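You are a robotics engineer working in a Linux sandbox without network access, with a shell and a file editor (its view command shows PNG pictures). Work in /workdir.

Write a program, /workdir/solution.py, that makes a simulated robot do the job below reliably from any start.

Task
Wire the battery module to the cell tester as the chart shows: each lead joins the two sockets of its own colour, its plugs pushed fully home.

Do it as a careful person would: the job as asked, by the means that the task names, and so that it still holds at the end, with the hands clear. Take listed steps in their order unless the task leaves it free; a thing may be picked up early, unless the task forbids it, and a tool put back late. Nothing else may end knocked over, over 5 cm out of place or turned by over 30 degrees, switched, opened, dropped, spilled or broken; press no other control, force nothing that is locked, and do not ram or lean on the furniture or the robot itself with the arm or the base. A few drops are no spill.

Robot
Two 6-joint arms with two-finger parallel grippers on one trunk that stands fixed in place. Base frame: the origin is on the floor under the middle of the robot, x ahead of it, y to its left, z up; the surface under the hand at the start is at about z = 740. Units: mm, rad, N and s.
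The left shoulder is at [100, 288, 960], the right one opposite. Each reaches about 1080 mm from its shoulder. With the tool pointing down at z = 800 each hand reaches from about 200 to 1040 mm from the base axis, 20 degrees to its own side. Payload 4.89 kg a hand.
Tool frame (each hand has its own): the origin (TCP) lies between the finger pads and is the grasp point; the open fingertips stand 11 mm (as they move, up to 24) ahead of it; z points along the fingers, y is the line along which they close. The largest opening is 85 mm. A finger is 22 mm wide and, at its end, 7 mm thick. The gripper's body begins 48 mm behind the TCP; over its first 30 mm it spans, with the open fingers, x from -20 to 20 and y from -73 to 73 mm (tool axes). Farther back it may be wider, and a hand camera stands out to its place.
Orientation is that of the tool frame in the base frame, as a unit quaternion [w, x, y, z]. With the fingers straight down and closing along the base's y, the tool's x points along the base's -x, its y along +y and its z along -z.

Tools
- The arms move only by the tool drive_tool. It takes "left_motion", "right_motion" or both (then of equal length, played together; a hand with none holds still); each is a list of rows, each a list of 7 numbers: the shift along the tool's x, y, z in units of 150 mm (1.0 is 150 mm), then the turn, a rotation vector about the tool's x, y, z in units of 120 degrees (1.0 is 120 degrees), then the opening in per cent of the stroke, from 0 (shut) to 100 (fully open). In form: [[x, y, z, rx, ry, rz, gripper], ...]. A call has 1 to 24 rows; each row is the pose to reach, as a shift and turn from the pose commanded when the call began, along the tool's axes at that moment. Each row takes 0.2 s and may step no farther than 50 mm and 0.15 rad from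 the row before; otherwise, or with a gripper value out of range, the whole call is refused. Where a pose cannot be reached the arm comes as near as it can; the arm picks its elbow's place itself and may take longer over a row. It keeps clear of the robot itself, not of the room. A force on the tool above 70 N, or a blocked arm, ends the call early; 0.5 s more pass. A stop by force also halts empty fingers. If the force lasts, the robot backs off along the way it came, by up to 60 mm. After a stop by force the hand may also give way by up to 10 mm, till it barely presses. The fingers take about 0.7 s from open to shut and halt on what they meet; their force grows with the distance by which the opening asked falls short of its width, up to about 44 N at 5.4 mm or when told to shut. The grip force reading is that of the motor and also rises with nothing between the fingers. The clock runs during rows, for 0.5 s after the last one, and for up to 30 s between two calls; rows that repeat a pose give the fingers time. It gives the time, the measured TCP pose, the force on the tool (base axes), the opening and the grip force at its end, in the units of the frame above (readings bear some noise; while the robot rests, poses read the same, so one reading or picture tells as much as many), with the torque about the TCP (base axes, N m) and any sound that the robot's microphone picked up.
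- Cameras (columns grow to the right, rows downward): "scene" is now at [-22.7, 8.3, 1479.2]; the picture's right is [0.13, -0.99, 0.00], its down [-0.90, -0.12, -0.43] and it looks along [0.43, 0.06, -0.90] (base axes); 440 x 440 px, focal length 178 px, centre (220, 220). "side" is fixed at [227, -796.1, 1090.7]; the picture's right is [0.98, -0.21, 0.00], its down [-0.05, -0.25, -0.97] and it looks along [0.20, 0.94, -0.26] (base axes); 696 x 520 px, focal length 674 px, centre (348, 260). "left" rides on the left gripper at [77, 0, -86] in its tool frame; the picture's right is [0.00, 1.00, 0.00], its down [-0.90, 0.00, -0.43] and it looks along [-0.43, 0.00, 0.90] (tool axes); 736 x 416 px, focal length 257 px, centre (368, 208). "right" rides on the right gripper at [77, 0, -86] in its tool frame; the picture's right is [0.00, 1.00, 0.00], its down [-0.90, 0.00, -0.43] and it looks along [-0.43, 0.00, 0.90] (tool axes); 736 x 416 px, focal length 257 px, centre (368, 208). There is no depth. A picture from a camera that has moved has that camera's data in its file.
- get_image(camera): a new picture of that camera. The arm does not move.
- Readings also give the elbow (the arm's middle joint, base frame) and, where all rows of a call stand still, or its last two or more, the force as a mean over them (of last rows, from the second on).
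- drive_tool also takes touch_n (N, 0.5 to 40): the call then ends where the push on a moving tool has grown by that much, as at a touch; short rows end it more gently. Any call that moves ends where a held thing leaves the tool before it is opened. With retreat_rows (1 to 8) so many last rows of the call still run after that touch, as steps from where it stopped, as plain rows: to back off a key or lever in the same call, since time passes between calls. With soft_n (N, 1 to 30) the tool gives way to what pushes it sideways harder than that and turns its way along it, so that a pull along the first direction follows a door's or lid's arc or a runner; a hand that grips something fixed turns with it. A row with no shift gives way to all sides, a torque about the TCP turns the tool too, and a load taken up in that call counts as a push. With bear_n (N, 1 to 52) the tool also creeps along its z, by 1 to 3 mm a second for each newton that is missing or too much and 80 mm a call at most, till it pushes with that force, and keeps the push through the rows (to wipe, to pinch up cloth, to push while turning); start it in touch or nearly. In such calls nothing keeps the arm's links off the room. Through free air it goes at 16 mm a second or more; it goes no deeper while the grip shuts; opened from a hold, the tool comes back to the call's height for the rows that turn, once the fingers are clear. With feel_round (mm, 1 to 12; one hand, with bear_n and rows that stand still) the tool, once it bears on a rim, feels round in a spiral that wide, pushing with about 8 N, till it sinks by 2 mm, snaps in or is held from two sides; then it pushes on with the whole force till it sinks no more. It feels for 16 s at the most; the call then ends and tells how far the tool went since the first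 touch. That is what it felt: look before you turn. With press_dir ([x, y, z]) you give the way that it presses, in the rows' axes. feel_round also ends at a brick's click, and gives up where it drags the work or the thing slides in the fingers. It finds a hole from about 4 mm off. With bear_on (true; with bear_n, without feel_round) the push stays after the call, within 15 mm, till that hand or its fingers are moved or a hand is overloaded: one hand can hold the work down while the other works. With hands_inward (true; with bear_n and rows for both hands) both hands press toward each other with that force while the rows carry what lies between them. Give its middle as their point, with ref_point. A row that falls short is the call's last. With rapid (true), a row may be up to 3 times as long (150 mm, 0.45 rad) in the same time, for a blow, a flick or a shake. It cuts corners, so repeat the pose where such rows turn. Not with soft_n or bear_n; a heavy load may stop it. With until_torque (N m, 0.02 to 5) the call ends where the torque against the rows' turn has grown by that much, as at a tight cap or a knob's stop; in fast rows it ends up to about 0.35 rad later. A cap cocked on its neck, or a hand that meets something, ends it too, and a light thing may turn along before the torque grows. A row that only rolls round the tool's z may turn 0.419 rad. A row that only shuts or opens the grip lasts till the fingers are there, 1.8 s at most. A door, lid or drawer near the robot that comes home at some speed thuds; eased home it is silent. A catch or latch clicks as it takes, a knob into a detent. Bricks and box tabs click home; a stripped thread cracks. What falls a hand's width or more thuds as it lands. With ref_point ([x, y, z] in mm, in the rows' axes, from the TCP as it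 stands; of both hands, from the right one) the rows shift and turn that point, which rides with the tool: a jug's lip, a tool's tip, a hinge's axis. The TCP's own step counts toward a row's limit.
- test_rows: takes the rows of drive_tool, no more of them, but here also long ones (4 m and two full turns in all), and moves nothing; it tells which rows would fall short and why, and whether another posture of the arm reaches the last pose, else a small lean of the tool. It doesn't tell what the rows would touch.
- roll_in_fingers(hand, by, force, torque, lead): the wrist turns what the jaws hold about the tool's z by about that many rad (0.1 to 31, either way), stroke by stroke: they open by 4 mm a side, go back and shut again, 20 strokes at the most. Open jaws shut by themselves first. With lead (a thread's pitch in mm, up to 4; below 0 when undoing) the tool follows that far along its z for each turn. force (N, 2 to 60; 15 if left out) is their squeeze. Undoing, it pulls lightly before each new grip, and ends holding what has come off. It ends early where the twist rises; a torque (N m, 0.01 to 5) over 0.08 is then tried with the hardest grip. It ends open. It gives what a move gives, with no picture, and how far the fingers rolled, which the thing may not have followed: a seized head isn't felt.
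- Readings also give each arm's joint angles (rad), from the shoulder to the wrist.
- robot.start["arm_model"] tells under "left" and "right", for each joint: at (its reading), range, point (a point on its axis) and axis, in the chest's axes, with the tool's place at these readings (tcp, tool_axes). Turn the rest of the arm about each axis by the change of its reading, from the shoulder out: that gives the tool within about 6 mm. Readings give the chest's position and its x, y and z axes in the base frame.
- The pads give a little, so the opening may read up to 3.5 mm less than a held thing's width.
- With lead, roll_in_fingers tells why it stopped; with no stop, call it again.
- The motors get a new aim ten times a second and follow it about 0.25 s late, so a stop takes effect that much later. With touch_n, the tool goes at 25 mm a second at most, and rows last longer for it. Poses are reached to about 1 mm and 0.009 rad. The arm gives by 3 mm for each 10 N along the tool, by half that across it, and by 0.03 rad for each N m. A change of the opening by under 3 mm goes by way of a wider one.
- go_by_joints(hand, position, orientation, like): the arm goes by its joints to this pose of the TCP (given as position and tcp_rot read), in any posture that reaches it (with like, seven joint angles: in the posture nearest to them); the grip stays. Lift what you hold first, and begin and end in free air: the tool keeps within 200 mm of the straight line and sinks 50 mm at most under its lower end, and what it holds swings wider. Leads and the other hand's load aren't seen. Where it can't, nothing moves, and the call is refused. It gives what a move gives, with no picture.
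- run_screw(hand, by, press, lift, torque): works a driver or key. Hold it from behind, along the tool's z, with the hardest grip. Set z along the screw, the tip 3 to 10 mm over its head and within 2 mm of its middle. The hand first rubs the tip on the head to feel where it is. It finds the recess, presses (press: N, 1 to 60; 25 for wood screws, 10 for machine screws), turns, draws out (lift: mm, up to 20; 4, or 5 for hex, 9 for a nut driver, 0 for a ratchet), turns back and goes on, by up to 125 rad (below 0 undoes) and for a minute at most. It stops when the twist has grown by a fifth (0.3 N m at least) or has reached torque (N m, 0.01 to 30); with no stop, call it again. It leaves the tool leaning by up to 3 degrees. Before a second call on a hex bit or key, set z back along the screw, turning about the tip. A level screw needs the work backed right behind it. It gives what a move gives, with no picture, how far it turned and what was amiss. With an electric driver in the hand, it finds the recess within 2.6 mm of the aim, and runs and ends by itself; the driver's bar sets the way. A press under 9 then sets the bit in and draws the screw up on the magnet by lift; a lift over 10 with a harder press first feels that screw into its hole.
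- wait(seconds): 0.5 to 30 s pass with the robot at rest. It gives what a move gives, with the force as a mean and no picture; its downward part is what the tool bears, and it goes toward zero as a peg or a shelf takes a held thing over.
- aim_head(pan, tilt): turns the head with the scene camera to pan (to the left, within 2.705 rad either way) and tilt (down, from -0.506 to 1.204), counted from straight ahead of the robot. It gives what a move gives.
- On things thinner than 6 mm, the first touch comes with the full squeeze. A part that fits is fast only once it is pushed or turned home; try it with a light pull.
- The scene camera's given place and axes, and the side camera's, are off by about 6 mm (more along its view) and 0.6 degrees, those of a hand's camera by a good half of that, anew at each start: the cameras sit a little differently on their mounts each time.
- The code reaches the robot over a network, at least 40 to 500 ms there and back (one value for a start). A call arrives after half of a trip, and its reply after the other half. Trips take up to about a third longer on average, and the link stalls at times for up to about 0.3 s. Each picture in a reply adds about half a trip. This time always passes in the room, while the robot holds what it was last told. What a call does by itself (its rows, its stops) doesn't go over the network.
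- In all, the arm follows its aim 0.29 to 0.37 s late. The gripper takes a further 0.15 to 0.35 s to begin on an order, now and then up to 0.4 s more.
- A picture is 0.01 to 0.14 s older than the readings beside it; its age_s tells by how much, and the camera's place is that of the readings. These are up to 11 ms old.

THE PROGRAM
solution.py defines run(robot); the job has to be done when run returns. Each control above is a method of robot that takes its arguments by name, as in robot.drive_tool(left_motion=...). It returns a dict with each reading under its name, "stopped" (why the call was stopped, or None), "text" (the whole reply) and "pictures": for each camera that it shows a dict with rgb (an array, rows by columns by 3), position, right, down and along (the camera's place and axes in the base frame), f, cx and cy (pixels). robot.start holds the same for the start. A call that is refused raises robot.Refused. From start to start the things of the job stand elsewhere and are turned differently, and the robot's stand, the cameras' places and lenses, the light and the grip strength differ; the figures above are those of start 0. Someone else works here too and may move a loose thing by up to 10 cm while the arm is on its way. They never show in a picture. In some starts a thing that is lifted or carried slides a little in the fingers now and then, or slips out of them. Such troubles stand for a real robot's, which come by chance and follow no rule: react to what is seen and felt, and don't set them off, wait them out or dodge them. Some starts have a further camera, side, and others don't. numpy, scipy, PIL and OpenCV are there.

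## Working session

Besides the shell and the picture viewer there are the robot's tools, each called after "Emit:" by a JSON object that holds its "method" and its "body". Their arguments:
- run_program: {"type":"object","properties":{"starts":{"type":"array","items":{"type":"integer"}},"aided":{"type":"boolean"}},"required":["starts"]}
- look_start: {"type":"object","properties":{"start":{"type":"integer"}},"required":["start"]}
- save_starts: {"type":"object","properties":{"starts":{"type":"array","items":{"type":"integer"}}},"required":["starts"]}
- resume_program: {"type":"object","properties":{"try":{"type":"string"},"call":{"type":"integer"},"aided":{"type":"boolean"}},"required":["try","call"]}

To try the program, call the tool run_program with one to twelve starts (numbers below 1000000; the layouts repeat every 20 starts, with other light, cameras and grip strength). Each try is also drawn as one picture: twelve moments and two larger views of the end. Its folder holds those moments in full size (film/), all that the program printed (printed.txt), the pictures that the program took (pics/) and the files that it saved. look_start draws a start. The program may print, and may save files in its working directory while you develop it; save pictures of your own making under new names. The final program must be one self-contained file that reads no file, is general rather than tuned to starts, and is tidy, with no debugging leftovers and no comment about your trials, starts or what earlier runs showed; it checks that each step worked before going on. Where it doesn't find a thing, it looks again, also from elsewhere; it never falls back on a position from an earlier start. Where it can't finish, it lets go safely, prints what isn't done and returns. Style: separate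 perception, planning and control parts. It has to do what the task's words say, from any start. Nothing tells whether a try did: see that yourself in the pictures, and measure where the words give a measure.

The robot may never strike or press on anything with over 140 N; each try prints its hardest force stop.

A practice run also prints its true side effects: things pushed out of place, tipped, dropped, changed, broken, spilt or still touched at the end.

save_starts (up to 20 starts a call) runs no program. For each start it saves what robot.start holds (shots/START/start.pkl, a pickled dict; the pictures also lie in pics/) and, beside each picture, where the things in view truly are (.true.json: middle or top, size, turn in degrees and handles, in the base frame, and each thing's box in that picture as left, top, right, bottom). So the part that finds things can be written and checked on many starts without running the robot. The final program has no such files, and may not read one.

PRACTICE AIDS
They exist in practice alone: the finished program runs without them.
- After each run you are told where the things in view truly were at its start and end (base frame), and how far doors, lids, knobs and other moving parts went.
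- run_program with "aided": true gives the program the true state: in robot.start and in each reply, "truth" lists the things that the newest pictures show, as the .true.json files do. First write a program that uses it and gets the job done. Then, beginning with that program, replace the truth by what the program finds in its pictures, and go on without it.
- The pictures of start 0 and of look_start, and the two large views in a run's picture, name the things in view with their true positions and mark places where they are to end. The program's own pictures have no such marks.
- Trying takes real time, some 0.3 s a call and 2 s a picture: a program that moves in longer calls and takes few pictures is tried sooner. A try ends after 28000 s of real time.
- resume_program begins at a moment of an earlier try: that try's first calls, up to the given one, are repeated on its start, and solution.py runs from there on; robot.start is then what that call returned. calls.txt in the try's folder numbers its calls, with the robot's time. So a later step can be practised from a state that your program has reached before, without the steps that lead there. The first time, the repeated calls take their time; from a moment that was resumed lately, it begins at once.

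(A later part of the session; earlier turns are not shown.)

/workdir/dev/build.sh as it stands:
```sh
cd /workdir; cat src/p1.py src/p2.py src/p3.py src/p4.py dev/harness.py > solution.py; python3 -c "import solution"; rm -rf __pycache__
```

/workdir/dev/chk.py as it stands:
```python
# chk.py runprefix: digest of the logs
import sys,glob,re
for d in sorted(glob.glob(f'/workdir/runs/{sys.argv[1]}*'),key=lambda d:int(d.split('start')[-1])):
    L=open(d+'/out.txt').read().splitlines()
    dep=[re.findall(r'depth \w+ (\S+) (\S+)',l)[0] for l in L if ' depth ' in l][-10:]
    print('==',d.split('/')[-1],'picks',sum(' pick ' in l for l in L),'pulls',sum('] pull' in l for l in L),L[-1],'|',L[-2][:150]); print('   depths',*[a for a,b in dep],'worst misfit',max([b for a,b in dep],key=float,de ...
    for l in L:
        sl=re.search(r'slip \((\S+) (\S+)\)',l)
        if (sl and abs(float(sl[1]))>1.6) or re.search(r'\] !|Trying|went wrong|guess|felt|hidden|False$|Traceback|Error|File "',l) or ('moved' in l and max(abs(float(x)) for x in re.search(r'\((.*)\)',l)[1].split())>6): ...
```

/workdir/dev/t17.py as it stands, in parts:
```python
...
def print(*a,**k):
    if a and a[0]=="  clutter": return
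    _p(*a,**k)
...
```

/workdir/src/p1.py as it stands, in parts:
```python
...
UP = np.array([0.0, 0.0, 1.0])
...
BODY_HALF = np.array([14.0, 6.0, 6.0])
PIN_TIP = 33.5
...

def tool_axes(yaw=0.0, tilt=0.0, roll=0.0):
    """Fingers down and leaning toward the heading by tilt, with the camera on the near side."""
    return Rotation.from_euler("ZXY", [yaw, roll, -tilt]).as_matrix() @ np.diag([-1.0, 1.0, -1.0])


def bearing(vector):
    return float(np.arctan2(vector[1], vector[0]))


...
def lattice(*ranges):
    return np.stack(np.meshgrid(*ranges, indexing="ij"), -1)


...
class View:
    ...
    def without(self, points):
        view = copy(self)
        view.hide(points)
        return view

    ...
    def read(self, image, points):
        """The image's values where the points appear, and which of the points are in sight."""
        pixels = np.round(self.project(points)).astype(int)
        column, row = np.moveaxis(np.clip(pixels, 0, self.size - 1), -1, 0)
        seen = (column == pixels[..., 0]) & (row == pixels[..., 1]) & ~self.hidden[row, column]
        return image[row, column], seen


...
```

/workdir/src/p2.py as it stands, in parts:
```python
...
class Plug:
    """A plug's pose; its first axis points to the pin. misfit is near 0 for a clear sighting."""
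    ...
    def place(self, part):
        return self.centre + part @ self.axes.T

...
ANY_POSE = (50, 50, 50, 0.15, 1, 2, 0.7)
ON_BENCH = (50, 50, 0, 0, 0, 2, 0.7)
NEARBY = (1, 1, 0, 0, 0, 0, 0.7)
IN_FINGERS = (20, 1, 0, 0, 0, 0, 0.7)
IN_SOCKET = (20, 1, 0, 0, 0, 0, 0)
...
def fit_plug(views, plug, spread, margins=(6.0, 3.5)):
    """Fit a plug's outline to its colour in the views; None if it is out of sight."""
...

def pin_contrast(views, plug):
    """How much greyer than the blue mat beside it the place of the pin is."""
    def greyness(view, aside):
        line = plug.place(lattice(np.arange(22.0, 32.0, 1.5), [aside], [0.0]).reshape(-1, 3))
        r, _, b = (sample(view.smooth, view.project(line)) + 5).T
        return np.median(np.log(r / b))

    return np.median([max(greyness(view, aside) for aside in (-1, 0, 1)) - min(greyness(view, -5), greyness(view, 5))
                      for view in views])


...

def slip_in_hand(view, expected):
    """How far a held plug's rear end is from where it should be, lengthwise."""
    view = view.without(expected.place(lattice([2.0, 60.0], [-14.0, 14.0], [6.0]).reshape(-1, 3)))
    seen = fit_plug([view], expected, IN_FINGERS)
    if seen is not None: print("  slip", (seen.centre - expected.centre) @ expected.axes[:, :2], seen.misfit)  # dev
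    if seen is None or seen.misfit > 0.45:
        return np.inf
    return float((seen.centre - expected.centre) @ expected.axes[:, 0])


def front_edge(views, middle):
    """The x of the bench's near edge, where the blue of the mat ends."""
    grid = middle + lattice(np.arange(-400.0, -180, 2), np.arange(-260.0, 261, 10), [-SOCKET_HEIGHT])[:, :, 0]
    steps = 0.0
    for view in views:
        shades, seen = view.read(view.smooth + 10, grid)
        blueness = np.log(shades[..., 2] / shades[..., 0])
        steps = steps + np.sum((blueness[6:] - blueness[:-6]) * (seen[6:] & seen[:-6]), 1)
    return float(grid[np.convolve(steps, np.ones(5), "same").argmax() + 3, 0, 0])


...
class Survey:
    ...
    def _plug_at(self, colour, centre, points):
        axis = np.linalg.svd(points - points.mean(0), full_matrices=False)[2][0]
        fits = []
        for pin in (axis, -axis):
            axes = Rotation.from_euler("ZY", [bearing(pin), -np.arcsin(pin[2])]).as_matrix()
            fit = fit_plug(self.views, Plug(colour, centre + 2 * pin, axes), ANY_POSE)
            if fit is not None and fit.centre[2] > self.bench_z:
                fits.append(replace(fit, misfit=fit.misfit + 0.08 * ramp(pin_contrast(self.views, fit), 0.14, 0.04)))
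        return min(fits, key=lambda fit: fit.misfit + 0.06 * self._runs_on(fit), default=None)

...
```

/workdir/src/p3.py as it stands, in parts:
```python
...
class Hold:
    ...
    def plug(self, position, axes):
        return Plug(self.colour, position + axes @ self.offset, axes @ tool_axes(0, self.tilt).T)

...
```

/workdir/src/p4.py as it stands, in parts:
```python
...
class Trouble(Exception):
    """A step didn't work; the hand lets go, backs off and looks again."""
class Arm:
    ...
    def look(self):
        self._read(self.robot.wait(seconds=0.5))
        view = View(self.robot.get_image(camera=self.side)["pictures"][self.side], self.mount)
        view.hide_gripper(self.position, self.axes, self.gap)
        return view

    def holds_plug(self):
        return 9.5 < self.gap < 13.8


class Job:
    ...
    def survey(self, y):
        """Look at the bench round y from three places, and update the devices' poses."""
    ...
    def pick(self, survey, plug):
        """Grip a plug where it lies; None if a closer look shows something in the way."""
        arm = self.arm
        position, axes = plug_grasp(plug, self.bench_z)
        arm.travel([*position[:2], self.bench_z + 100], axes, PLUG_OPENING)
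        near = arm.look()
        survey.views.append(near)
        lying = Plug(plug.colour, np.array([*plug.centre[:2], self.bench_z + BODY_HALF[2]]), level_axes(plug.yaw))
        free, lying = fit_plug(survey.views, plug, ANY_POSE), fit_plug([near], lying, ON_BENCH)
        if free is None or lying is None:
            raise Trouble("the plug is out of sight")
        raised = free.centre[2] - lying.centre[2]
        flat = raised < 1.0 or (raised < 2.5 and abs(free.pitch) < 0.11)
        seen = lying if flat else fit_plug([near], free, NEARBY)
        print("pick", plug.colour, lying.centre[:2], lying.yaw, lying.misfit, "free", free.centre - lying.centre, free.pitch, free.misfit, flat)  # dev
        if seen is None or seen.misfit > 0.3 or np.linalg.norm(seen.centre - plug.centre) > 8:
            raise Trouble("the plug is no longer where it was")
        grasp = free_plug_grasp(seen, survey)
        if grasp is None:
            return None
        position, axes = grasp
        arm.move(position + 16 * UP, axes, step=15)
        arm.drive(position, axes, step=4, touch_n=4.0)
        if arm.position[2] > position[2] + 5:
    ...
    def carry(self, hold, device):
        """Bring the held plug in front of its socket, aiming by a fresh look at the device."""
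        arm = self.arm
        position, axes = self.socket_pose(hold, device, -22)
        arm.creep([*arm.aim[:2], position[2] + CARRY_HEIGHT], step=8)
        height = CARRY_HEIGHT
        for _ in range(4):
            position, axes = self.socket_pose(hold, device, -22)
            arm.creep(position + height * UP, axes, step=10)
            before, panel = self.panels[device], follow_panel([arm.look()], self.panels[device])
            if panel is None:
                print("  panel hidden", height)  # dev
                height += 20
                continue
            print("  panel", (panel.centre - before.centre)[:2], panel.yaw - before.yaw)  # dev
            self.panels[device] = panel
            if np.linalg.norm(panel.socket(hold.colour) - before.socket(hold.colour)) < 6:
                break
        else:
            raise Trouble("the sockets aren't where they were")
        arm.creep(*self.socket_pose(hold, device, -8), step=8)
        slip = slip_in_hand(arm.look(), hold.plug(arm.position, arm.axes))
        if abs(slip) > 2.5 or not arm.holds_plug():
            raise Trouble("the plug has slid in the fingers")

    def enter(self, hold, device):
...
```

```bash
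cd /workdir; python3 dev/chk.py 011 | cut -c1-150 | grep -v "wrong: injected\|! injected"
```

```text
== 011_start20 picks 14 pulls 6 [683] real 980 cpu 64 | [683] All five leads are wired.
   depths 20.4 17.1 18.1 18.1 18.1 19.4 16.8 17.8 18.3 18.6 worst misfit .06
   [158] ! INJECTED drop black 1 1.0 .00
   [331] ! INJECTED drop blue 0 1.0 .00
   [361] A step went wrong: stopped in row 3 (right hand): the force on the tool changed by as much as was asked; the commanded pose now lies on the r
   [513]   guess (506 -6.2 740 -.18)
   [582] ! INJECTED drop red 0 .50 .00
   [600] pick red (436 59.5) -.14 .05 free (-12.0 1.7 12.2) .23 .05 False
== 011_start21 picks 19 pulls 10 [836] real 1209 cpu 83 | [836] All five leads are wired.
   depths 18.8 17.4 17.6 17.4 17.8 18.4 16.4 17.5 17.7 17.4 worst misfit .04
   [181] ! INJECTED drop blue 1 1.0 .00
   [216]   felt (12.7 -1.7 1.1) (-1.5 .50 -.90)
   [313] A step went wrong: the fingers missed the cable
   [384]   felt (17.9 -2.1 .89) (-.60 .40 -.40)
   [416] ! INJECTED drop black 0 .50 .00
   [643] ! INJECTED drop red 1 1.0 .20
   [694] pick red (539 -160) .04 .03 free (-1.6 -.17 4.6) -.25 .04 False
== 011_start23 picks 17 pulls 12 [829] real 1227 cpu 82 | [829] All five leads are wired.
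   depths 20.2 17.1 18.0 18.1 18.4 19.3 17.1 17.5 18.0 18.1 worst misfit .06
   [190] ! INJECTED drop blue 1 1.0 .10
   [233] pick blue (344 71.7) .88 .03 free (-.78 -1.4 2.9) .01 .03 False
   [249]   felt (14.9 .19 3.1) (-1.5 -.30 .20)
   [412] ! INJECTED drop yellow 1 1.0 .00
   [457] pick yellow (414 34.9) -1.3 .03 free (-.37 1.9 3.9) -.14 .05 False
   [693] ! INJECTED drop red 1 .00 .10
== 011_start26 picks 14 pulls 9 [762] real 1142 cpu 75 | [762] All five leads are wired.
   depths 20.9 17.0 18.1 18.2 17.1 19.9 16.8 17.8 18.3 18.3 worst misfit .07
   [161] ! INJECTED drop yellow 0 1.0 .30
   [388] ! INJECTED drop green 1 1.0 .00
   [434] pick green (451 -13.0) -1.3 .07 free (-.37 1.7 7.6) -.23 .03 False
   [560]   guess (467 -71.4 757 -.39)
   [569]   guess (458 -77.1 754 -.71)
   [606] A step went wrong: stopped in row 18 (left hand): the force on the tool changed by as much as was asked; the commanded pose now lies on the r
   [652] ! INJECTED drop red 0 1.0 .00
   [704] pick red (504 45.7) -.04 .04 free (-1.5 .18 3.7) -.17 .05 False
   [720]   felt (13.6 .33 2.2) (-.50 -.20 -.90)
== 011_start30 picks 14 pulls 9 [685] real 1082 cpu 73 | [685] All five leads are wired.
   depths 19.4 17.5 17.0 17.1 17.9 18.1 17.2 17.3 17.6 17.9 worst misfit .05
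   [185] ! INJECTED drop green 0 1.0 .00
   [337] ! INJECTED drop yellow 1 1.0 .00
   [351] A step went wrong: the cable has no free stretch
   [391] pick yellow (401 51.5) -1.3 .03 free (-.39 2.0 4.2) -.12 .04 False
   [577] ! INJECTED drop red 0 1.0 .00
   [628] pick red (507 45.9) -.03 .04 free (-1.9 .24 4.4) -.20 .04 False
   [644]   felt (19.6 -.19 2.1) (-3.1 .60 .00)
== 011_start55 picks 15 pulls 11 [734] real 1052 cpu 75 | [734] All five leads are wired.
   depths 18.3 17.6 17.1 17.4 17.9 18.9 17.1 16.7 17.5 17.7 worst misfit .04
   [159] ! INJECTED drop black 1 1.0 .00
   [435] ! INJECTED drop blue 0 1.0 13.1
   [632] ! INJECTED drop red 0 .00 .00
```

```bash
cd /workdir; grep -h "calib\|pick\|grip\|panel \|slip\|enter\|felt\|push" runs/011_start21/out.txt | cut -c1-170 | head -60; grep -B6 -A3 felt runs/011_start23/out.txt runs/011_start30/out.txt -h | cut -c1-150
```

```text
[26] calibration 31 [603.0196  40.0573 784.3509  -0.0312   2.422   -0.6914   4.1866   0.001    0.0031   0.001 ] 0.07
[49] calibration 31 [ 588.2166 -213.7703  784.5645   -0.0685   -0.2096    1.2388    1.7344   -0.0027    0.0012   -0.0033] 0.13
[85] pick green (509 -86.8) .11 .03 free (-.51 .10 .65) .03 .03 True
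[88]   grip 11.7 (-.05 1.6 .38)
[92]   panel (-.65 -.54) -.00
[95]   slip (-.45 .89) .05
[98]   enter (5.3 -.37 .01) (-4.1 -5.5 1.9)
[99]   push 18.6 (-18.1 -5.8 5.3)
[118] pick green (523 -194) -.47 .03 free (-.68 .50 1.1) .04 .04 True
[121]   grip 12.2 (.17 .02 -.42)
[125]   panel (-.07 .17) -.00
[128]   slip (-.32 .66) .04
[130]   enter (5.4 -.55 -.81) (-2.7 -.80 -1.2)
[131]   push 18.6 (-20.9 -.50 6.5)
[174] pick blue (438 5.8) .21 .02 free (.26 .04 -.44) .01 .02 True
[177]   grip 11.9 (-.07 -.56 .58)
[199] pick blue (484 114) .76 .03 free (.11 .06 -.07) -.06 .04 True
[202]   grip 12.1 (-.05 .38 -.32)
[206]   panel (.10 .15) -.00
[209]   slip (.23 .49) .13
[212]   enter (2.9 -.40 .11) (-9.8 -3.4 4.7)
[216]   felt (12.7 -1.7 1.1) (-1.5 .50 -.90)
[219]   push 16.7 (-23.1 -.60 3.8)
[239] pick blue (549 -184) -.49 .01 free (.93 -.52 -1.9) -.00 .02 True
[269] pick blue (456 -27.8) -1.1 .03 free (-.61 .94 1.8) -.00 .03 True
[302] pick blue (451 76.0) -1.9 .02 free (.24 .27 1.3) -.09 .03 True
[331] pick blue (452 74.9) -1.8 .02 free (.01 -.44 .27) -.12 .03 True
[334]   grip 12.1 (.97 .73 .58)
[339]   panel (.24 .25) -.00
[342]   slip (1.6 .75) .09
[345]   enter (6.6 -.77 .50) (-2.7 .50 1.8)
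[346]   push 17.9 (-24.5 -1.0 3.9)
[368] pick black (489 92.2) -.31 .02 free (.51 -.24 -.90) .06 .04 True
[371]   grip 12.1 (-.32 -.35 .78)
[375]   panel (-1.1 .75) .00
[378]   slip (.50 .26) .01
[380]   enter (2.8 .65 -.71) (-9.4 -3.2 1.7)
[384]   felt (17.9 -2.1 .89) (-.60 .40 -.40)
[387]   push 20.0 (-15.2 .70 4.7)
[388]   push 20.9 (-20.5 1.6 4.0)
[409] pick black (515 151) .93 .04 free (.24 .08 -.08) .03 .05 True
[412]   grip 12.0 (.24 -1.7 -.22)
[457] pick black (485 40.6) .48 .04 free (.80 .32 -1.1) .01 .04 True
[486] pick black (433 12.1) .62 .04 free (.70 .37 -1.5) -.01 .05 True
[489]   grip 11.9 (.40 -.20 .38)
[493]   panel (-.55 -.86) .00
[496]   slip (.00 -.59) .01
[499]   enter (4.7 .31 -.29) (-1.3 1.4 .50)
[500]   push 18.7 (-14.6 2.7 4.2)
[501]   push 18.8 (-25.8 3.9 7.9)
[521] pick yellow (447 -322) .16 .03 free (.18 .09 -.43) .04 .04 True
[524]   grip 12.1 (-2.0 -.20 .88)
[529]   panel (-.93 -.95) -.00
[532]   slip (-.65 .69) .02
[534]   enter (6.0 -.05 .31) (-.90 -.30 -.60)
[535]   push 18.9 (-22.7 -3.7 6.1)
[555] pick yellow (459 -313) -1.4 .03 free (.08 .25 .44) .01 .05 True
[558]   grip 12.0 (-.08 .13 -.42)
[562]   panel (.49 -.49) .00
[565]   slip (-.22 .85) .03
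[233] pick blue (344 71.7) .88 .03 free (-.78 -1.4 2.9) .01 .03 False
[233]   clutter .00 0 4
[236]   grip 11.8 (.47 .51 .96)
[240]   panel (-.11 .23) -.00
[243]   slip (.60 .51) .08
[245]   enter (2.2 -.73 .69) (-12.6 1.8 5.0)
[249]   felt (14.9 .19 3.1) (-1.5 -.30 .20)
[252]   push 16.6 (-25.0 2.0 2.6)
[257]   depth blue 13.3 .02
[268] ends blue (458 -90.8 748 -.75 -.21 .03)
--
[628] pick red (507 45.9) -.03 .04 free (-1.9 .24 4.4) -.20 .04 False
[628]   clutter .00 0 2
[631]   grip 11.9 (-.23 -.69 -.36)
[635]   panel (-.98 -.33) -.01
[638]   slip (-.38 .76) .02
[640]   enter (3.3 .16 .87) (-8.6 -1.1 4.9)
[644]   felt (19.6 -.19 2.1) (-3.1 .60 .00)
[647]   push 19.8 (-16.9 -1.2 1.6)
[652]   depth red 18.0 .03
[662]   depth black 19.4 .04
```

```bash
cd /workdir; cat > dev/t19.py <<'E'
import re,glob,numpy as np
rows=[]
for d in glob.glob('/workdir/runs/00[89]*')+glob.glob('/workdir/runs/01[1-9]*'):
    L=open(d+'/out.txt').read().splitlines(); sl=None
    for i,l in enumerate(L):
        m=re.search(r'slip \((\S+) (\S+)\)',l)
        if m: sl=(float(m[1]),float(m[2]))
        m=re.search(r'pick \w+ \(.*?\) (\S+) \S+ free \((\S+) (\S+) (\S+)\) (\S+) \S+ (\w+)',l)
        if m: pk=(float(m[1]),float(m[4]),float(m[5]),m[6]=='True')
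        m=re.search(r'enter \((\S+) (\S+) (\S+)\) \((\S+) (\S+) (\S+)\)',l)
        if m and i+1<len(L):
            e=[float(x) for x in m.groups()]; p=re.search(r'push (\S+) \((\S+) (\S+) (\S+)\)',L[i+1])
            rows.append([*sl,*e,*([float(x) for x in p.groups()] if p else [np.nan]*4),*pk])
R=np.array(rows); ok=~np.isnan(R[:,8]); print(len(R),ok.sum())
names='sx sy ex ey ez efx efy efz pd pfx pfy pfz yaw dz pitch flat'.split()
np.set_printoptions(suppress=True,linewidth=200,precision=2)
print(names); print(R[ok].mean(0)); print(R[ok].std(0))
for a,b in (('sy','efy'),('sy','pfy'),('sx','efz'),('sx','pfz'),('sx','pd'),('dz','efz'),('pitch','efz'),('ey','efy'),('ez','efz'),('yaw','sx')):
    x,y=R[ok][:,names.index(a)],R[ok][:,names.index(b)]; print(a,b,np.corrcoef(x,y)[0,1].round(2),np.polyfit(x,y,1))
print(R[~ok]); print(R[R[:,-1]==0])
E
python3 dev/t19.py
```

```text
250 244
['sx', 'sy', 'ex', 'ey', 'ez', 'efx', 'efy', 'efz', 'pd', 'pfx', 'pfy', 'pfz', 'yaw', 'dz', 'pitch', 'flat']
[  0.04   0.16   5.5   -0.08  -0.09  -1.81  -0.28  -0.05  18.98 -18.38  -0.66   3.39  -0.06  -0.12   0.02   1.  ]
[0.62 0.56 0.46 0.49 0.4  0.91 1.78 1.32 0.69 2.86 2.45 1.84 0.79 1.25 0.03 0.06]
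sy efy -0.43 [-1.36 -0.07]
sy pfy -0.32 [-1.39 -0.44]
sx efz 0.18 [ 0.37 -0.07]
sx pfz 0.17 [0.52 3.37]
sx pd -0.43 [-0.47 19.  ]
dz efz 0.01 [ 0.01 -0.05]
pitch efz -0.07 [-3.17  0.01]
ey efy 0.51 [ 1.85 -0.12]
ez efz 0.47 [1.57 0.09]
yaw sx 0.22 [0.17 0.05]
[[  0.44   0.47   1.3    0.23  -0.   -16.1   -5.3    4.      nan    nan    nan    nan   0.09   1.2    0.05   1.  ]
 [ -0.38   0.76   3.3    0.16   0.87  -8.6   -1.1    4.9     nan    nan    nan    nan  -0.03   4.4   -0.2    0.  ]
 [  0.23   0.49   2.9   -0.4    0.11  -9.8   -3.4    4.7     nan    nan    nan    nan   0.76  -0.07  -0.06   1.  ]
 [  0.5    0.26   2.8    0.65  -0.71  -9.4   -3.2    1.7     nan    nan    nan    nan  -0.31  -0.9    0.06   1.  ]
 [ -0.19   0.74   2.5    0.14  -0.13  -9.8   -0.8    2.6     nan    nan    nan    nan  -0.04   3.7   -0.17   0.  ]
 [  0.6    0.51   2.2   -0.73   0.69 -12.6    1.8    5.      nan    nan    nan    nan   0.88   2.9    0.01   0.  ]]
[[ -0.38   0.76   3.3    0.16   0.87  -8.6   -1.1    4.9     nan    nan    nan    nan  -0.03   4.4   -0.2    0.  ]
 [  0.81   1.     4.6   -0.33   1.1   -1.6   -0.6   -0.3   19.1  -18.8   -0.7    5.1   -0.14  12.2    0.23   0.  ]
 [ -0.19   0.74   2.5    0.14  -0.13  -9.8   -0.8    2.6     nan    nan    nan    nan  -0.04   3.7   -0.17   0.  ]
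 [  0.6    0.51   2.2   -0.73   0.69 -12.6    1.8    5.      nan    nan    nan    nan   0.88   2.9    0.01   0.  ]]
```

```bash
cd /workdir; python3 - <<'E'
p='src/p1.py'; s=open(p).read()
s=s.replace('''def tool_axes(''','''def pitched_axes(yaw, pitch):
    return Rotation.from_euler("ZY", [yaw, -pitch]).as_matrix()


def tool_axes(''',1)
open(p,'w').write(s)
p='src/p2.py'; s=open(p).read()
s=s.replace("NEARBY = (1, 1, 0, 0, 0, 0, 0.7)\n","")
s=s.replace("ON_BENCH = (50","SAME_HEIGHT = (50")
s=s.replace('''            axes = Rotation.from_euler("ZY", [bearing(pin), -np.arcsin(pin[2])]).as_matrix()
''','''            axes = pitched_axes(bearing(pin), np.arcsin(pin[2]))
''')
s=s.replace('''def pin_contrast(''','''def resting_pose(plug, bench_z):
    """A plug that seems to be within a few mm of the bench is taken to rest on it."""
    raised = plug.centre[2] - BODY_HALF[2] - bench_z
    pitch = plug.pitch if raised > 1.0 and abs(plug.pitch) > 0.11 else 0.0
    gap = raised - max(BODY_HALF[0] * abs(pitch), -PIN_TIP * pitch - 5)
    return plug if gap > 3.5 else Plug(plug.colour, plug.centre - gap * UP, pitched_axes(plug.yaw, pitch))


def pin_contrast(''',1)
old=s[s.index("def slip_in_hand"):s.index("def front_edge")]
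new='''def slip_in_hand(view, expected):
    """How far a held plug's rear end is from where it should be, lengthwise and to the left."""
    view = view.without(expected.place(lattice([2.0, 60.0], [-14.0, 14.0], [6.0]).reshape(-1, 3)))
    seen = fit_plug([view], expected, IN_FINGERS)
    if seen is not None: print("  slip", (seen.centre - expected.centre) @ expected.axes[:, :2], seen.misfit)  # dev
    if seen is None or seen.misfit > 0.45:
        return np.inf, np.inf
    return (seen.centre - expected.centre) @ expected.axes[:, :2]


'''
s=s.replace(old,new)
open(p,'w').write(s)
p='src/p4.py'; s=open(p).read()
old=s[s.index("        lying = Plug(plug.colour, np.array([*plug.centre"):s.index("        if seen is None or seen.misfit > 0.3 or")]
new='''        rough = fit_plug(survey.views, plug, ANY_POSE)
        seen = rough and fit_plug([near], resting_pose(rough, self.bench_z), SAME_HEIGHT)
        seen and print("pick", plug.colour, seen.centre[:2], seen.yaw, seen.misfit, "free", rough.centre - seen.centre, rough.pitch, rough.misfit, abs(seen.centre[2] - self.bench_z - 6) < 0.1)  # dev
'''
s=s.replace(old,new)
s=s.replace('''        slip = slip_in_hand(arm.look(), hold.plug(arm.position, arm.axes))
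        if abs(slip) > 2.5 or not arm.holds_plug():
            raise Trouble("the plug has slid in the fingers")
''','''        along, aside = slip_in_hand(arm.look(), hold.plug(arm.position, arm.axes))
        if abs(along) > 2.5 or not arm.holds_plug():
            raise Trouble("the plug has slid in the fingers")
        hold.offset[1] += np.clip(aside, -1.0, 1.0)
''')
open(p,'w').write(s)
E
sed -i 's/ON_BENCH/SAME_HEIGHT/' dev/t17.py; grep -n "ON_BENCH\|NEARBY" src/*.py; sh dev/build.sh
```

```text
(no output)
```

Emit:
{"method": "run_program", "body": {"starts": [75,59,22,24,25,27,38,48,54,53,76,40]}}

```text
start 75: the program ran to its end; ended at 955 s after 611 calls; force stops 0; side effects: none; picture: runs/012_start75/film.png
truly, at the start (base frame, mm): black test lead middle [264.0, 208.0, 741.0]; black plug middle [382.0, 265.0, 746.0], turned -90.0 degrees; black plug middle [380.0, 152.0, 746.0], turned -89.0 degrees; blue test lead middle [349.0, 163.0, 742.0]; blue plug middle [467.0, 217.0, 746.0], turned -91.0 degrees; blue plug middle [465.0, 105.0, 746.0], turned -91.0 degrees; red test lead middle [298.0, 16.0, 743.0]; red plug middle [416.0, 74.0, 746.0], turned -91.0 degrees; red plug middle [415.0, -38.0, 746.0], turned -91.0 degrees; green test lead middle [298.0, -39.0, 742.0]; green plug middle [419.0, 9.0, 746.0], turned -93.0 degrees; green plug middle [411.0, -103.0, 746.0], turned -95.0 degrees; yellow test lead middle [349.0, -203.0, 742.0]; yellow plug middle [464.0, -142.0, 746.0], turned -87.0 degrees; yellow plug middle [469.0, -253.0, 746.0], turned -87.0 degrees; cell tester middle [601.0, -126.0, 797.0], turned -93.0 degrees
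truly, at the end (base frame, mm): black test lead middle [426.0, 82.0, 761.0]; black plug middle [512.0, 211.0, 785.0], turned -88.0 degrees; black plug middle [534.0, -42.0, 785.0], turned -93.0 degrees; blue test lead middle [437.0, 24.0, 766.0]; blue plug middle [513.0, 171.0, 785.0], turned 96.0 degrees; blue plug middle [529.0, -122.0, 785.0], turned -93.0 degrees; red test lead middle [410.0, -17.0, 763.0]; red plug middle [516.0, 51.0, 785.0], turned -89.0 degrees; red plug middle [532.0, -82.0, 785.0], turned -93.0 degrees; green test lead middle [436.0, -17.0, 759.0]; green plug middle [514.0, 131.0, 785.0], turned -88.0 degrees; green plug middle [527.0, -162.0, 785.0], turned -93.0 degrees; yellow test lead middle [433.0, -56.0, 763.0]; yellow plug middle [515.0, 91.0, 785.0], turned -88.0 degrees; yellow plug middle [525.0, -202.0, 785.0], turned -93.0 degrees; green t-shirt middle [381.0, -563.0, 762.0]

start 59: the program ran to its end; ended at 928 s after 652 calls; force stops 0; side effects: none; picture: runs/012_start59/film.png
truly, at the start (base frame, mm): black test lead middle [334.0, 95.0, 743.0]; black plug middle [439.0, 169.0, 746.0], turned -83.0 degrees; black plug middle [461.0, 61.0, 746.0], turned -82.0 degrees; blue test lead middle [361.0, 90.0, 742.0]; blue plug middle [488.0, 122.0, 746.0], turned -102.0 degrees; blue plug middle [465.0, 13.0, 746.0], turned -95.0 degrees; red test lead middle [353.0, -72.0, 742.0]; red plug middle [474.0, -24.0, 746.0], turned -94.0 degrees; red plug middle [466.0, -136.0, 746.0], turned -94.0 degrees; green test lead middle [358.0, -215.0, 742.0]; green plug middle [481.0, -173.0, 746.0], turned -96.0 degrees; green plug middle [468.0, -284.0, 746.0], turned -96.0 degrees; yellow test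 lead middle [327.0, -311.0, 743.0]; yellow plug middle [418.0, -219.0, 746.0], turned -72.0 degrees; yellow plug middle [458.0, -324.0, 746.0], turned -70.0 degrees; battery module middle [599.0, 32.0, 780.0], turned -89.0 degrees
truly, at the end (base frame, mm): black test lead middle [432.0, -16.0, 761.0]; black plug middle [528.0, 112.0, 785.0], turned -89.0 degrees; black plug middle [532.0, -143.0, 785.0], turned -93.0 degrees; blue test lead middle [441.0, -72.0, 764.0]; blue plug middle [528.0, 72.0, 785.0], turned -90.0 degrees; blue plug middle [528.0, -223.0, 785.0], turned -93.0 degrees; red test lead middle [416.0, -114.0, 763.0]; red plug middle [529.0, -48.0, 785.0], turned -89.0 degrees; red plug middle [530.0, -183.0, 785.0], turned -93.0 degrees; green test lead middle [441.0, -113.0, 763.0]; green plug middle [529.0, 32.0, 785.0], turned -90.0 degrees; green plug middle [526.0, -262.0, 785.0], turned -93.0 degrees; yellow test lead middle [441.0, -153.0, 761.0]; yellow plug middle [529.0, -8.0, 785.0], turned -89.0 degrees; yellow plug middle [524.0, -302.0, 785.0], turned -93.0 degrees; green t-shirt middle [381.0, -663.0, 762.0]

start 22: the program ran to its end; ended at 844 s after 577 calls; force stops 0; side effects: none; picture: runs/012_start22/film.png
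truly, at the start (base frame, mm): black test lead middle [401.0, 357.0, 742.0]; black plug middle [529.0, 380.0, 746.0], turned -105.0 degrees; black plug middle [500.0, 272.0, 746.0], turned -105.0 degrees; blue test lead middle [479.0, 163.0, 743.0]; blue plug middle [591.0, 230.0, 746.0], turned -85.0 degrees; blue plug middle [602.0, 119.0, 746.0], turned -85.0 degrees; red test lead middle [473.0, 105.0, 742.0]; red plug middle [590.0, 163.0, 746.0], turned -89.0 degrees; red plug middle [591.0, 51.0, 746.0], turned -89.0 degrees; green test lead middle [480.0, -34.0, 743.0]; green plug middle [599.0, 20.0, 746.0], turned -91.0 degrees; green plug middle [596.0, -92.0, 746.0], turned -91.0 degrees; yellow test lead middle [369.0, -53.0, 742.0]; yellow plug middle [501.0, -59.0, 746.0], turned -117.0 degrees; yellow plug middle [445.0, -156.0, 746.0], turned -118.0 degrees; cell tester middle [710.0, -22.0, 797.0], turned -90.0 degrees
truly, at the end (base frame, mm): black test lead middle [546.0, 185.0, 761.0]; black plug middle [647.0, 312.0, 785.0], turned -90.0 degrees; black plug middle [638.0, 57.0, 785.0], turned -90.0 degrees; blue test lead middle [560.0, 125.0, 761.0]; blue plug middle [647.0, 272.0, 785.0], turned -90.0 degrees; blue plug middle [639.0, -23.0, 785.0], turned -90.0 degrees; red test lead middle [530.0, 82.0, 763.0]; red plug middle [647.0, 152.0, 785.0], turned -90.0 degrees; red plug middle [639.0, 17.0, 785.0], turned -89.0 degrees; green test lead middle [559.0, 85.0, 763.0]; green plug middle [647.0, 232.0, 785.0], turned -90.0 degrees; green plug middle [639.0, -63.0, 785.0], turned -90.0 degrees; yellow test lead middle [559.0, 45.0, 764.0]; yellow plug middle [647.0, 192.0, 785.0], turned -90.0 degrees; yellow plug middle [640.0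, -103.0, 785.0], turned -90.0 degrees; green t-shirt middle [481.0, -463.0, 762.0]

start 24: the program ran to its end; ended at 705 s after 496 calls; force stops 0; side effects: none; picture: runs/012_start24/film.png
truly, at the start (base frame, mm): black test lead middle [391.0, 287.0, 742.0]; black plug middle [516.0, 320.0, 746.0], turned -101.0 degrees; black plug middle [497.0, 210.0, 746.0], turned -102.0 degrees; blue test lead middle [393.0, 268.0, 743.0]; blue plug middle [533.0, 255.0, 746.0], turned -115.0 degrees; blue plug middle [458.0, 166.0, 746.0], turned -117.0 degrees; red test lead middle [306.0, 108.0, 742.0]; red plug middle [435.0, 86.0, 746.0], turned -125.0 degrees; red plug middle [371.0, -6.0, 746.0], turned -125.0 degrees; green test lead middle [331.0, -121.0, 742.0]; green plug middle [444.0, -57.0, 746.0], turned -86.0 degrees; green plug middle [452.0, -168.0, 746.0], turned -86.0 degrees; yellow test lead middle [255.0, -263.0, 740.0]; yellow plug middle [374.0, -210.0, 746.0], turned -91.0 degrees; yellow plug middle [371.0, -322.0, 746.0], turned -91.0 degrees; cell tester middle [618.0, -168.0, 797.0], turned -90.0 degrees
truly, at the end (base frame, mm): black test lead middle [449.0, 40.0, 761.0]; black plug middle [547.0, 162.0, 785.0], turned -90.0 degrees; black plug middle [547.0, -87.0, 785.0], turned -90.0 degrees; blue test lead middle [460.0, -22.0, 763.0]; blue plug middle [547.0, 122.0, 785.0], turned -90.0 degrees; blue plug middle [547.0, -167.0, 785.0], turned -90.0 degrees; red test lead middle [434.0, -61.0, 763.0]; red plug middle [548.0, 2.0, 785.0], turned -90.0 degrees; red plug middle [547.0, -127.0, 785.0], turned -90.0 degrees; green test lead middle [462.0, -63.0, 760.0]; green plug middle [547.0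, 82.0, 785.0], turned -90.0 degrees; green plug middle [547.0, -207.0, 785.0], turned -90.0 degrees; yellow test lead middle [461.0, -102.0, 761.0]; yellow plug middle [547.0, 42.0, 785.0], turned -90.0 degrees; yellow plug middle [547.0, -247.0, 785.0], turned -90.0 degrees; green t-shirt middle [381.0, -613.0, 762.0]

start 25: the program ran to its end; ended at 819 s after 518 calls; force stops 0; side effects: none; picture: runs/012_start25/film.png
truly, at the start (base frame, mm): black test lead middle [312.0, 162.0, 742.0]; black plug middle [397.0, 256.0, 746.0], turned -71.0 degrees; black plug middle [445.0, 155.0, 746.0], turned -73.0 degrees; blue test lead middle [327.0, 156.0, 743.0]; blue plug middle [441.0, 215.0, 746.0], turned -92.0 degrees; blue plug middle [447.0, 102.0, 746.0], turned -85.0 degrees; red test lead middle [342.0, 5.0, 743.0]; red plug middle [458.0, 63.0, 746.0], turned -89.0 degrees; red plug middle [460.0, -49.0, 746.0], turned -89.0 degrees; green test lead middle [342.0, -72.0, 742.0]; green plug middle [451.0, -3.0, 746.0], turned -83.0 degrees; green plug middle [465.0, -114.0, 746.0], turned -83.0 degrees; yellow test lead middle [297.0, -203.0, 742.0]; yellow plug middle [416.0, -150.0, 746.0], turned -91.0 degrees; yellow plug middle [413.0, -262.0, 746.0], turned -91.0 degrees; cell tester middle [618.0, -118.0, 797.0], turned -90.0 degrees
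truly, at the end (base frame, mm): black test lead middle [449.0, 87.0, 761.0]; black plug middle [547.0, 212.0, 785.0], turned -90.0 degrees; black plug middle [547.0, -38.0, 785.0], turned -90.0 degrees; blue test lead middle [460.0, 27.0, 762.0]; blue plug middle [547.0, 172.0, 785.0], turned -90.0 degrees; blue plug middle [547.0, -118.0, 785.0], turned -90.0 degrees; red test lead middle [434.0, -10.0, 762.0]; red plug middle [547.0, 52.0, 785.0], turned -90.0 degrees; red plug middle [546.0, -78.0, 785.0], turned -90.0 degrees; green test lead middle [462.0, -14.0, 760.0]; green plug middle [547.0, 132.0, 785.0], turned -90.0 degrees; green plug middle [547.0, -158.0, 785.0], turned -90.0 degrees; yellow test lead middle [460.0, -53.0, 763.0]; yellow plug middle [547.0, 92.0, 785.0], turned -90.0 degrees; yellow plug middle [547.0, -198.0, 785.0], turned -90.0 degrees; green t-shirt middle [381.0, -563.0, 762.0]

start 27: the program ran to its end; ended at 1230 s after 803 calls; force stops 0; side effects: none; picture: runs/012_start27/film.png
truly, at the start (base frame, mm): black test lead middle [380.0, 277.0, 742.0]; black plug middle [505.0, 312.0, 746.0], turned -100.0 degrees; black plug middle [486.0, 202.0, 746.0], turned -100.0 degrees; blue test lead middle [419.0, 39.0, 742.0]; blue plug middle [540.0, 89.0, 746.0], turned -93.0 degrees; blue plug middle [534.0, -23.0, 746.0], turned -93.0 degrees; red test lead middle [402.0, -40.0, 743.0]; red plug middle [517.0, 22.0, 746.0], turned -87.0 degrees; red plug middle [522.0, -90.0, 746.0], turned -87.0 degrees; green test lead middle [315.0, -92.0, 742.0]; green plug middle [435.0, -40.0, 746.0], turned -92.0 degrees; green plug middle [430.0, -152.0, 746.0], turned -92.0 degrees; yellow test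 lead middle [404.0, -250.0, 742.0]; yellow plug middle [525.0, -204.0, 746.0], turned -95.0 degrees; yellow plug middle [516.0, -315.0, 746.0], turned -95.0 degrees; battery module middle [649.0, 90.0, 780.0], turned -89.0 degrees
truly, at the end (base frame, mm): black test lead middle [498.0, 46.0, 761.0]; black plug middle [596.0, 172.0, 785.0], turned -92.0 degrees; black plug middle [593.0, -85.0, 785.0], turned -92.0 degrees; blue test lead middle [526.0, -13.0, 771.0]; blue plug middle [590.0, -165.0, 785.0], turned -92.0 degrees; blue plug middle [595.0, 132.0, 785.0], turned 88.0 degrees; red test lead middle [478.0, -52.0, 763.0]; red plug middle [591.0, 12.0, 785.0], turned -92.0 degrees; red plug middle [592.0, -125.0, 785.0], turned -92.0 degrees; green test lead middle [508.0, -55.0, 761.0]; green plug middle [594.0, 92.0, 785.0], turned -92.0 degrees; green plug middle [589.0, -205.0, 785.0], turned -92.0 degrees; yellow test lead middle [505.0, -93.0, 764.0]; yellow plug middle [592.0, 52.0, 785.0], turned -92.0 degrees; yellow plug middle [587.0, -245.0, 785.0], turned -92.0 degrees; green t-shirt middle [431.0, -613.0, 762.0]

start 38: the program ran to its end; ended at 836 s after 577 calls; force stops 0; side effects: none; picture: runs/012_start38/film.png
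truly, at the start (base frame, mm): black test lead middle [309.0, 367.0, 742.0]; black plug middle [430.0, 414.0, 746.0], turned -94.0 degrees; black plug middle [422.0, 303.0, 746.0], turned -94.0 degrees; blue test lead middle [315.0, 206.0, 742.0]; blue plug middle [430.0, 268.0, 746.0], turned -87.0 degrees; blue plug middle [435.0, 156.0, 746.0], turned -87.0 degrees; red test lead middle [298.0, 78.0, 742.0]; red plug middle [420.0, 123.0, 746.0], turned -95.0 degrees; red plug middle [410.0, 12.0, 746.0], turned -95.0 degrees; green test lead middle [368.0, -47.0, 742.0]; green plug middle [496.0, -25.0, 746.0], turned -105.0 degrees; green plug middle [466.0, -133.0, 746.0], turned -104.0 degrees; yellow test lead middle [370.0, -146.0, 743.0]; yellow plug middle [474.0, -67.0, 746.0], turned -79.0 degrees; yellow plug middle [497.0, -176.0, 746.0], turned -78.0 degrees; cell tester middle [618.0, -68.0, 797.0], turned -90.0 degrees
truly, at the end (base frame, mm): black test lead middle [437.0, 131.0, 761.0]; black plug middle [524.0, 262.0, 785.0], turned -85.0 degrees; black plug middle [546.0, 11.0, 785.0], turned -90.0 degrees; blue test lead middle [449.0, 72.0, 764.0]; blue plug middle [528.0, 222.0, 785.0], turned -85.0 degrees; blue plug middle [547.0, -69.0, 785.0], turned -90.0 degrees; red test lead middle [428.0, 30.0, 762.0]; red plug middle [537.0, 103.0, 785.0], turned -86.0 degrees; red plug middle [547.0, -29.0, 785.0], turned -90.0 degrees; green test lead middle [451.0, 33.0, 762.0]; green plug middle [531.0, 182.0, 785.0], turned -85.0 degrees; green plug middle [547.0, -109.0, 785.0], turned -90.0 degrees; yellow test lead middle [454.0, -6.0, 761.0]; yellow plug middle [534.0, 142.0, 785.0], turned -85.0 degrees; yellow plug middle [547.0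, -149.0, 785.0], turned -90.0 degrees; green t-shirt middle [381.0, -513.0, 762.0]

start 48: the program ran to its end; ended at 856 s after 536 calls; force stops 0; side effects: none; picture: runs/012_start48/film.png
truly, at the start (base frame, mm): black test lead middle [327.0, 250.0, 742.0]; black plug middle [455.0, 276.0, 746.0], turned -104.0 degrees; black plug middle [428.0, 168.0, 746.0], turned -104.0 degrees; blue test lead middle [328.0, 22.0, 745.0]; blue plug middle [429.0, 117.0, 746.0], turned -72.0 degrees; blue plug middle [447.0, 5.0, 746.0], turned -65.0 degrees; red test lead middle [336.0, 13.0, 743.0]; red plug middle [466.0, 62.0, 746.0], turned -94.0 degrees; red plug middle [440.0, -50.0, 746.0], turned -92.0 degrees; green test lead middle [359.0, -130.0, 742.0]; green plug middle [480.0, -81.0, 746.0], turned -94.0 degrees; green plug middle [473.0, -193.0, 746.0], turned -94.0 degrees; yellow test lead middle [396.0, -321.0, 742.0]; yellow plug middle [491.0, -232.0, 746.0], turned -72.0 degrees; yellow plug middle [525.0, -339.0, 746.0], turned -72.0 degrees; cell tester middle [618.0, -118.0, 797.0], turned -90.0 degrees
truly, at the end (base frame, mm): black test lead middle [437.0, 80.0, 761.0]; black plug middle [525.0, 208.0, 785.0], turned -88.0 degrees; black plug middle [546.0, -38.0, 785.0], turned -90.0 degrees; blue test lead middle [448.0, 17.0, 761.0]; blue plug middle [527.0, 168.0, 785.0], turned -87.0 degrees; blue plug middle [546.0, -118.0, 785.0], turned -91.0 degrees; red test lead middle [425.0, -19.0, 763.0]; red plug middle [531.0, 48.0, 785.0], turned -88.0 degrees; red plug middle [546.0, -78.0, 785.0], turned -90.0 degrees; green test lead middle [448.0, -19.0, 763.0]; green plug middle [528.0, 128.0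, 785.0], turned -88.0 degrees; green plug middle [546.0, -158.0, 785.0], turned -90.0 degrees; yellow test lead middle [449.0, -58.0, 765.0]; yellow plug middle [530.0, 88.0, 785.0], turned -88.0 degrees; yellow plug middle [547.0, -198.0, 785.0], turned -90.0 degrees; green t-shirt middle [381.0, -563.0, 762.0]

start 54: the program ran to its end; ended at 954 s after 520 calls; force stops 0; side effects: none; picture: runs/012_start54/film.png
truly, at the start (base frame, mm): black test lead middle [364.0, 320.0, 742.0]; black plug middle [487.0, 362.0, 746.0], turned -97.0 degrees; black plug middle [474.0, 251.0, 746.0], turned -97.0 degrees; blue test lead middle [332.0, 153.0, 742.0]; blue plug middle [452.0, 206.0, 746.0], turned -92.0 degrees; blue plug middle [448.0, 94.0, 746.0], turned -92.0 degrees; red test lead middle [358.0, 7.0, 742.0]; red plug middle [475.0, 63.0, 746.0], turned -90.0 degrees; red plug middle [475.0, -49.0, 746.0], turned -90.0 degrees; green test lead middle [304.0, -165.0, 742.0]; green plug middle [401.0, -79.0, 746.0], turned -74.0 degrees; green plug middle [432.0, -187.0, 746.0], turned -74.0 degrees; yellow test lead middle [398.0, -358.0, 742.0]; yellow plug middle [458.0, -242.0, 746.0], turned -53.0 degrees; yellow plug middle [525.0, -331.0, 746.0], turned -53.0 degrees; battery module middle [596.0, 136.0, 780.0], turned -82.0 degrees
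truly, at the end (base frame, mm): black test lead middle [434.0, 77.0, 761.0]; black plug middle [520.0, 209.0, 785.0], turned -83.0 degrees; black plug middle [547.0, -38.0, 785.0], turned -90.0 degrees; blue test lead middle [447.0, 19.0, 762.0]; blue plug middle [525.0, 169.0, 785.0], turned -83.0 degrees; blue plug middle [547.0, -118.0, 785.0], turned -90.0 degrees; red test lead middle [429.0, -22.0, 763.0]; red plug middle [538.0, 50.0, 785.0], turned -83.0 degrees; red plug middle [547.0, -79.0, 785.0], turned -89.0 degrees; green test lead middle [450.0, -20.0, 761.0]; green plug middle [529.0, 129.0, 785.0], turned -83.0 degrees; green plug middle [547.0, -158.0, 785.0], turned -90.0 degrees; yellow test lead middle [451.0, -59.0, 764.0]; yellow plug middle [534.0, 89.0, 785.0], turned -83.0 degrees; yellow plug middle [547.0, -198.0, 785.0], turned -90.0 degrees; green t-shirt middle [381.0, -563.0, 762.0]

start 53: the program ran to its end; ended at 1085 s after 627 calls; force stops 0; side effects: none; picture: runs/012_start53/film.png
truly, at the start (base frame, mm): black test lead middle [459.0, 258.0, 743.0]; black plug middle [579.0, 305.0, 746.0], turned -93.0 degrees; black plug middle [573.0, 194.0, 746.0], turned -93.0 degrees; blue test lead middle [431.0, 193.0, 742.0]; blue plug middle [547.0, 253.0, 746.0], turned -88.0 degrees; blue plug middle [551.0, 141.0, 746.0], turned -89.0 degrees; red test lead middle [389.0, 117.0, 743.0]; red plug middle [497.0, 189.0, 746.0], turned -82.0 degrees; red plug middle [513.0, 78.0, 746.0], turned -82.0 degrees; green test lead middle [482.0, -49.0, 742.0]; green plug middle [609.0, -24.0, 746.0], turned -105.0 degrees; green plug middle [581.0, -133.0, 746.0], turned -105.0 degrees; yellow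 test lead middle [380.0, -184.0, 742.0]; yellow plug middle [510.0, -189.0, 746.0], turned -118.0 degrees; yellow plug middle [458.0, -288.0, 746.0], turned -118.0 degrees; cell tester middle [718.0, -68.0, 797.0], turned -90.0 degrees
truly, at the end (base frame, mm): black test lead middle [544.0, 137.0, 759.0]; black plug middle [634.0, 266.0, 785.0], turned -89.0 degrees; black plug middle [646.0, 11.0, 785.0], turned -90.0 degrees; blue test lead middle [554.0, 81.0, 764.0]; blue plug middle [635.0, 226.0, 785.0], turned -89.0 degrees; blue plug middle [647.0, -68.0, 785.0], turned -90.0 degrees; red test lead middle [529.0, 35.0, 762.0]; red plug middle [638.0, 106.0, 785.0], turned -90.0 degrees; red plug middle [647.0, -29.0, 785.0], turned -90.0 degrees; green test lead middle [557.0, 37.0, 761.0]; green plug middle [636.0, 186.0, 785.0], turned -89.0 degrees; green plug middle [647.0, -108.0, 785.0], turned -90.0 degrees; yellow test lead middle [556.0, -3.0, 765.0]; yellow plug middle [637.0, 146.0, 785.0], turned -89.0 degrees; yellow plug middle [647.0, -149.0, 785.0], turned -90.0 degrees; green t-shirt middle [481.0, -513.0, 762.0]

start 76: the program ran to its end; ended at 856 s after 545 calls; force stops 0; side effects: none; picture: runs/012_start76/film.png
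truly, at the start (base frame, mm): black test lead middle [399.0, 267.0, 743.0]; black plug middle [528.0, 259.0, 746.0], turned -119.0 degrees; black plug middle [474.0, 161.0, 746.0], turned -119.0 degrees; blue test lead middle [450.0, 187.0, 742.0]; blue plug middle [578.0, 208.0, 746.0], turned -106.0 degrees; blue plug middle [547.0, 101.0, 746.0], turned -106.0 degrees; red test lead middle [465.0, 3.0, 742.0]; red plug middle [582.0, 61.0, 746.0], turned -89.0 degrees; red plug middle [583.0, -51.0, 746.0], turned -89.0 degrees; green test lead middle [367.0, -115.0, 741.0]; green plug middle [462.0, -26.0, 746.0], turned -72.0 degrees; green plug middle [496.0, -133.0, 746.0], turned -73.0 degrees; yellow test lead middle [395.0, -247.0, 742.0]; yellow plug middle [524.0, -228.0, 746.0], turned -107.0 degrees; yellow plug middle [490.0, -335.0, 746.0], turned -107.0 degrees; cell tester middle [698.0, -120.0, 797.0], turned -88.0 degrees
truly, at the end (base frame, mm): black test lead middle [536.0, 84.0, 760.0]; black plug middle [641.0, 208.0, 785.0], turned -88.0 degrees; black plug middle [625.0, -42.0, 785.0], turned -88.0 degrees; blue test lead middle [547.0, 24.0, 766.0]; blue plug middle [642.0, 168.0, 785.0], turned -88.0 degrees; blue plug middle [627.0, -122.0, 785.0], turned -88.0 degrees; red test lead middle [524.0, -15.0, 763.0]; red plug middle [646.0, 49.0, 785.0], turned -89.0 degrees; red plug middle [626.0, -83.0, 785.0], turned -88.0 degrees; green test lead middle [551.0, -17.0, 760.0]; green plug middle [644.0, 128.0, 785.0], turned -88.0 degrees; green plug middle [629.0, -162.0, 785.0], turned -88.0 degrees; yellow test lead middle [549.0, -56.0, 769.0]; yellow plug middle [645.0, 88.0, 785.0], turned -88.0 degrees; yellow plug middle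 [630.0, -202.0, 785.0], turned -88.0 degrees; green t-shirt middle [481.0, -563.0, 762.0]

start 40: the program ran to its end; ended at 809 s after 536 calls; force stops 0; side effects: none; picture: runs/012_start40/film.png
truly, at the start (base frame, mm): black test lead middle [333.0, 257.0, 743.0]; black plug middle [449.0, 312.0, 746.0], turned -89.0 degrees; black plug middle [451.0, 200.0, 746.0], turned -92.0 degrees; blue test lead middle [344.0, 196.0, 742.0]; blue plug middle [462.0, 253.0, 746.0], turned -90.0 degrees; blue plug middle [462.0, 141.0, 746.0], turned -90.0 degrees; red test lead middle [358.0, 57.0, 742.0]; red plug middle [475.0, 113.0, 746.0], turned -90.0 degrees; red plug middle [475.0, 1.0, 746.0], turned -90.0 degrees; green test lead middle [308.0, 9.0, 743.0]; green plug middle [433.0, 46.0, 746.0], turned -99.0 degrees; green plug middle [415.0, -65.0, 746.0], turned -99.0 degrees; yellow test lead middle [403.0, -271.0, 742.0]; yellow plug middle [504.0, -188.0, 746.0], turned -76.0 degrees; yellow plug middle [531.0, -297.0, 746.0], turned -76.0 degrees; cell tester middle [618.0, -68.0, 797.0], turned -90.0 degrees
truly, at the end (base frame, mm): black test lead middle [434.0, 124.0, 760.0]; black plug middle [519.0, 255.0, 785.0], turned -84.0 degrees; black plug middle [547.0, 12.0, 785.0], turned -90.0 degrees; blue test lead middle [444.0, 68.0, 765.0]; blue plug middle [523.0, 215.0, 785.0], turned -84.0 degrees; blue plug middle [547.0, -68.0, 785.0], turned -90.0 degrees; red test lead middle [428.0, 26.0, 763.0]; red plug middle [536.0, 96.0, 785.0], turned -84.0 degrees; red plug middle [547.0, -28.0, 785.0], turned -90.0 degrees; green test lead middle [448.0, 28.0, 761.0]; green plug middle [527.0, 175.0,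 785.0], turned -84.0 degrees; green plug middle [547.0, -108.0, 785.0], turned -90.0 degrees; yellow test lead middle [448.0, -11.0, 765.0]; yellow plug middle [532.0, 136.0, 785.0], turned -84.0 degrees; yellow plug middle [547.0, -148.0, 785.0], turned -90.0 degrees; green t-shirt middle [381.0, -513.0, 762.0]
```

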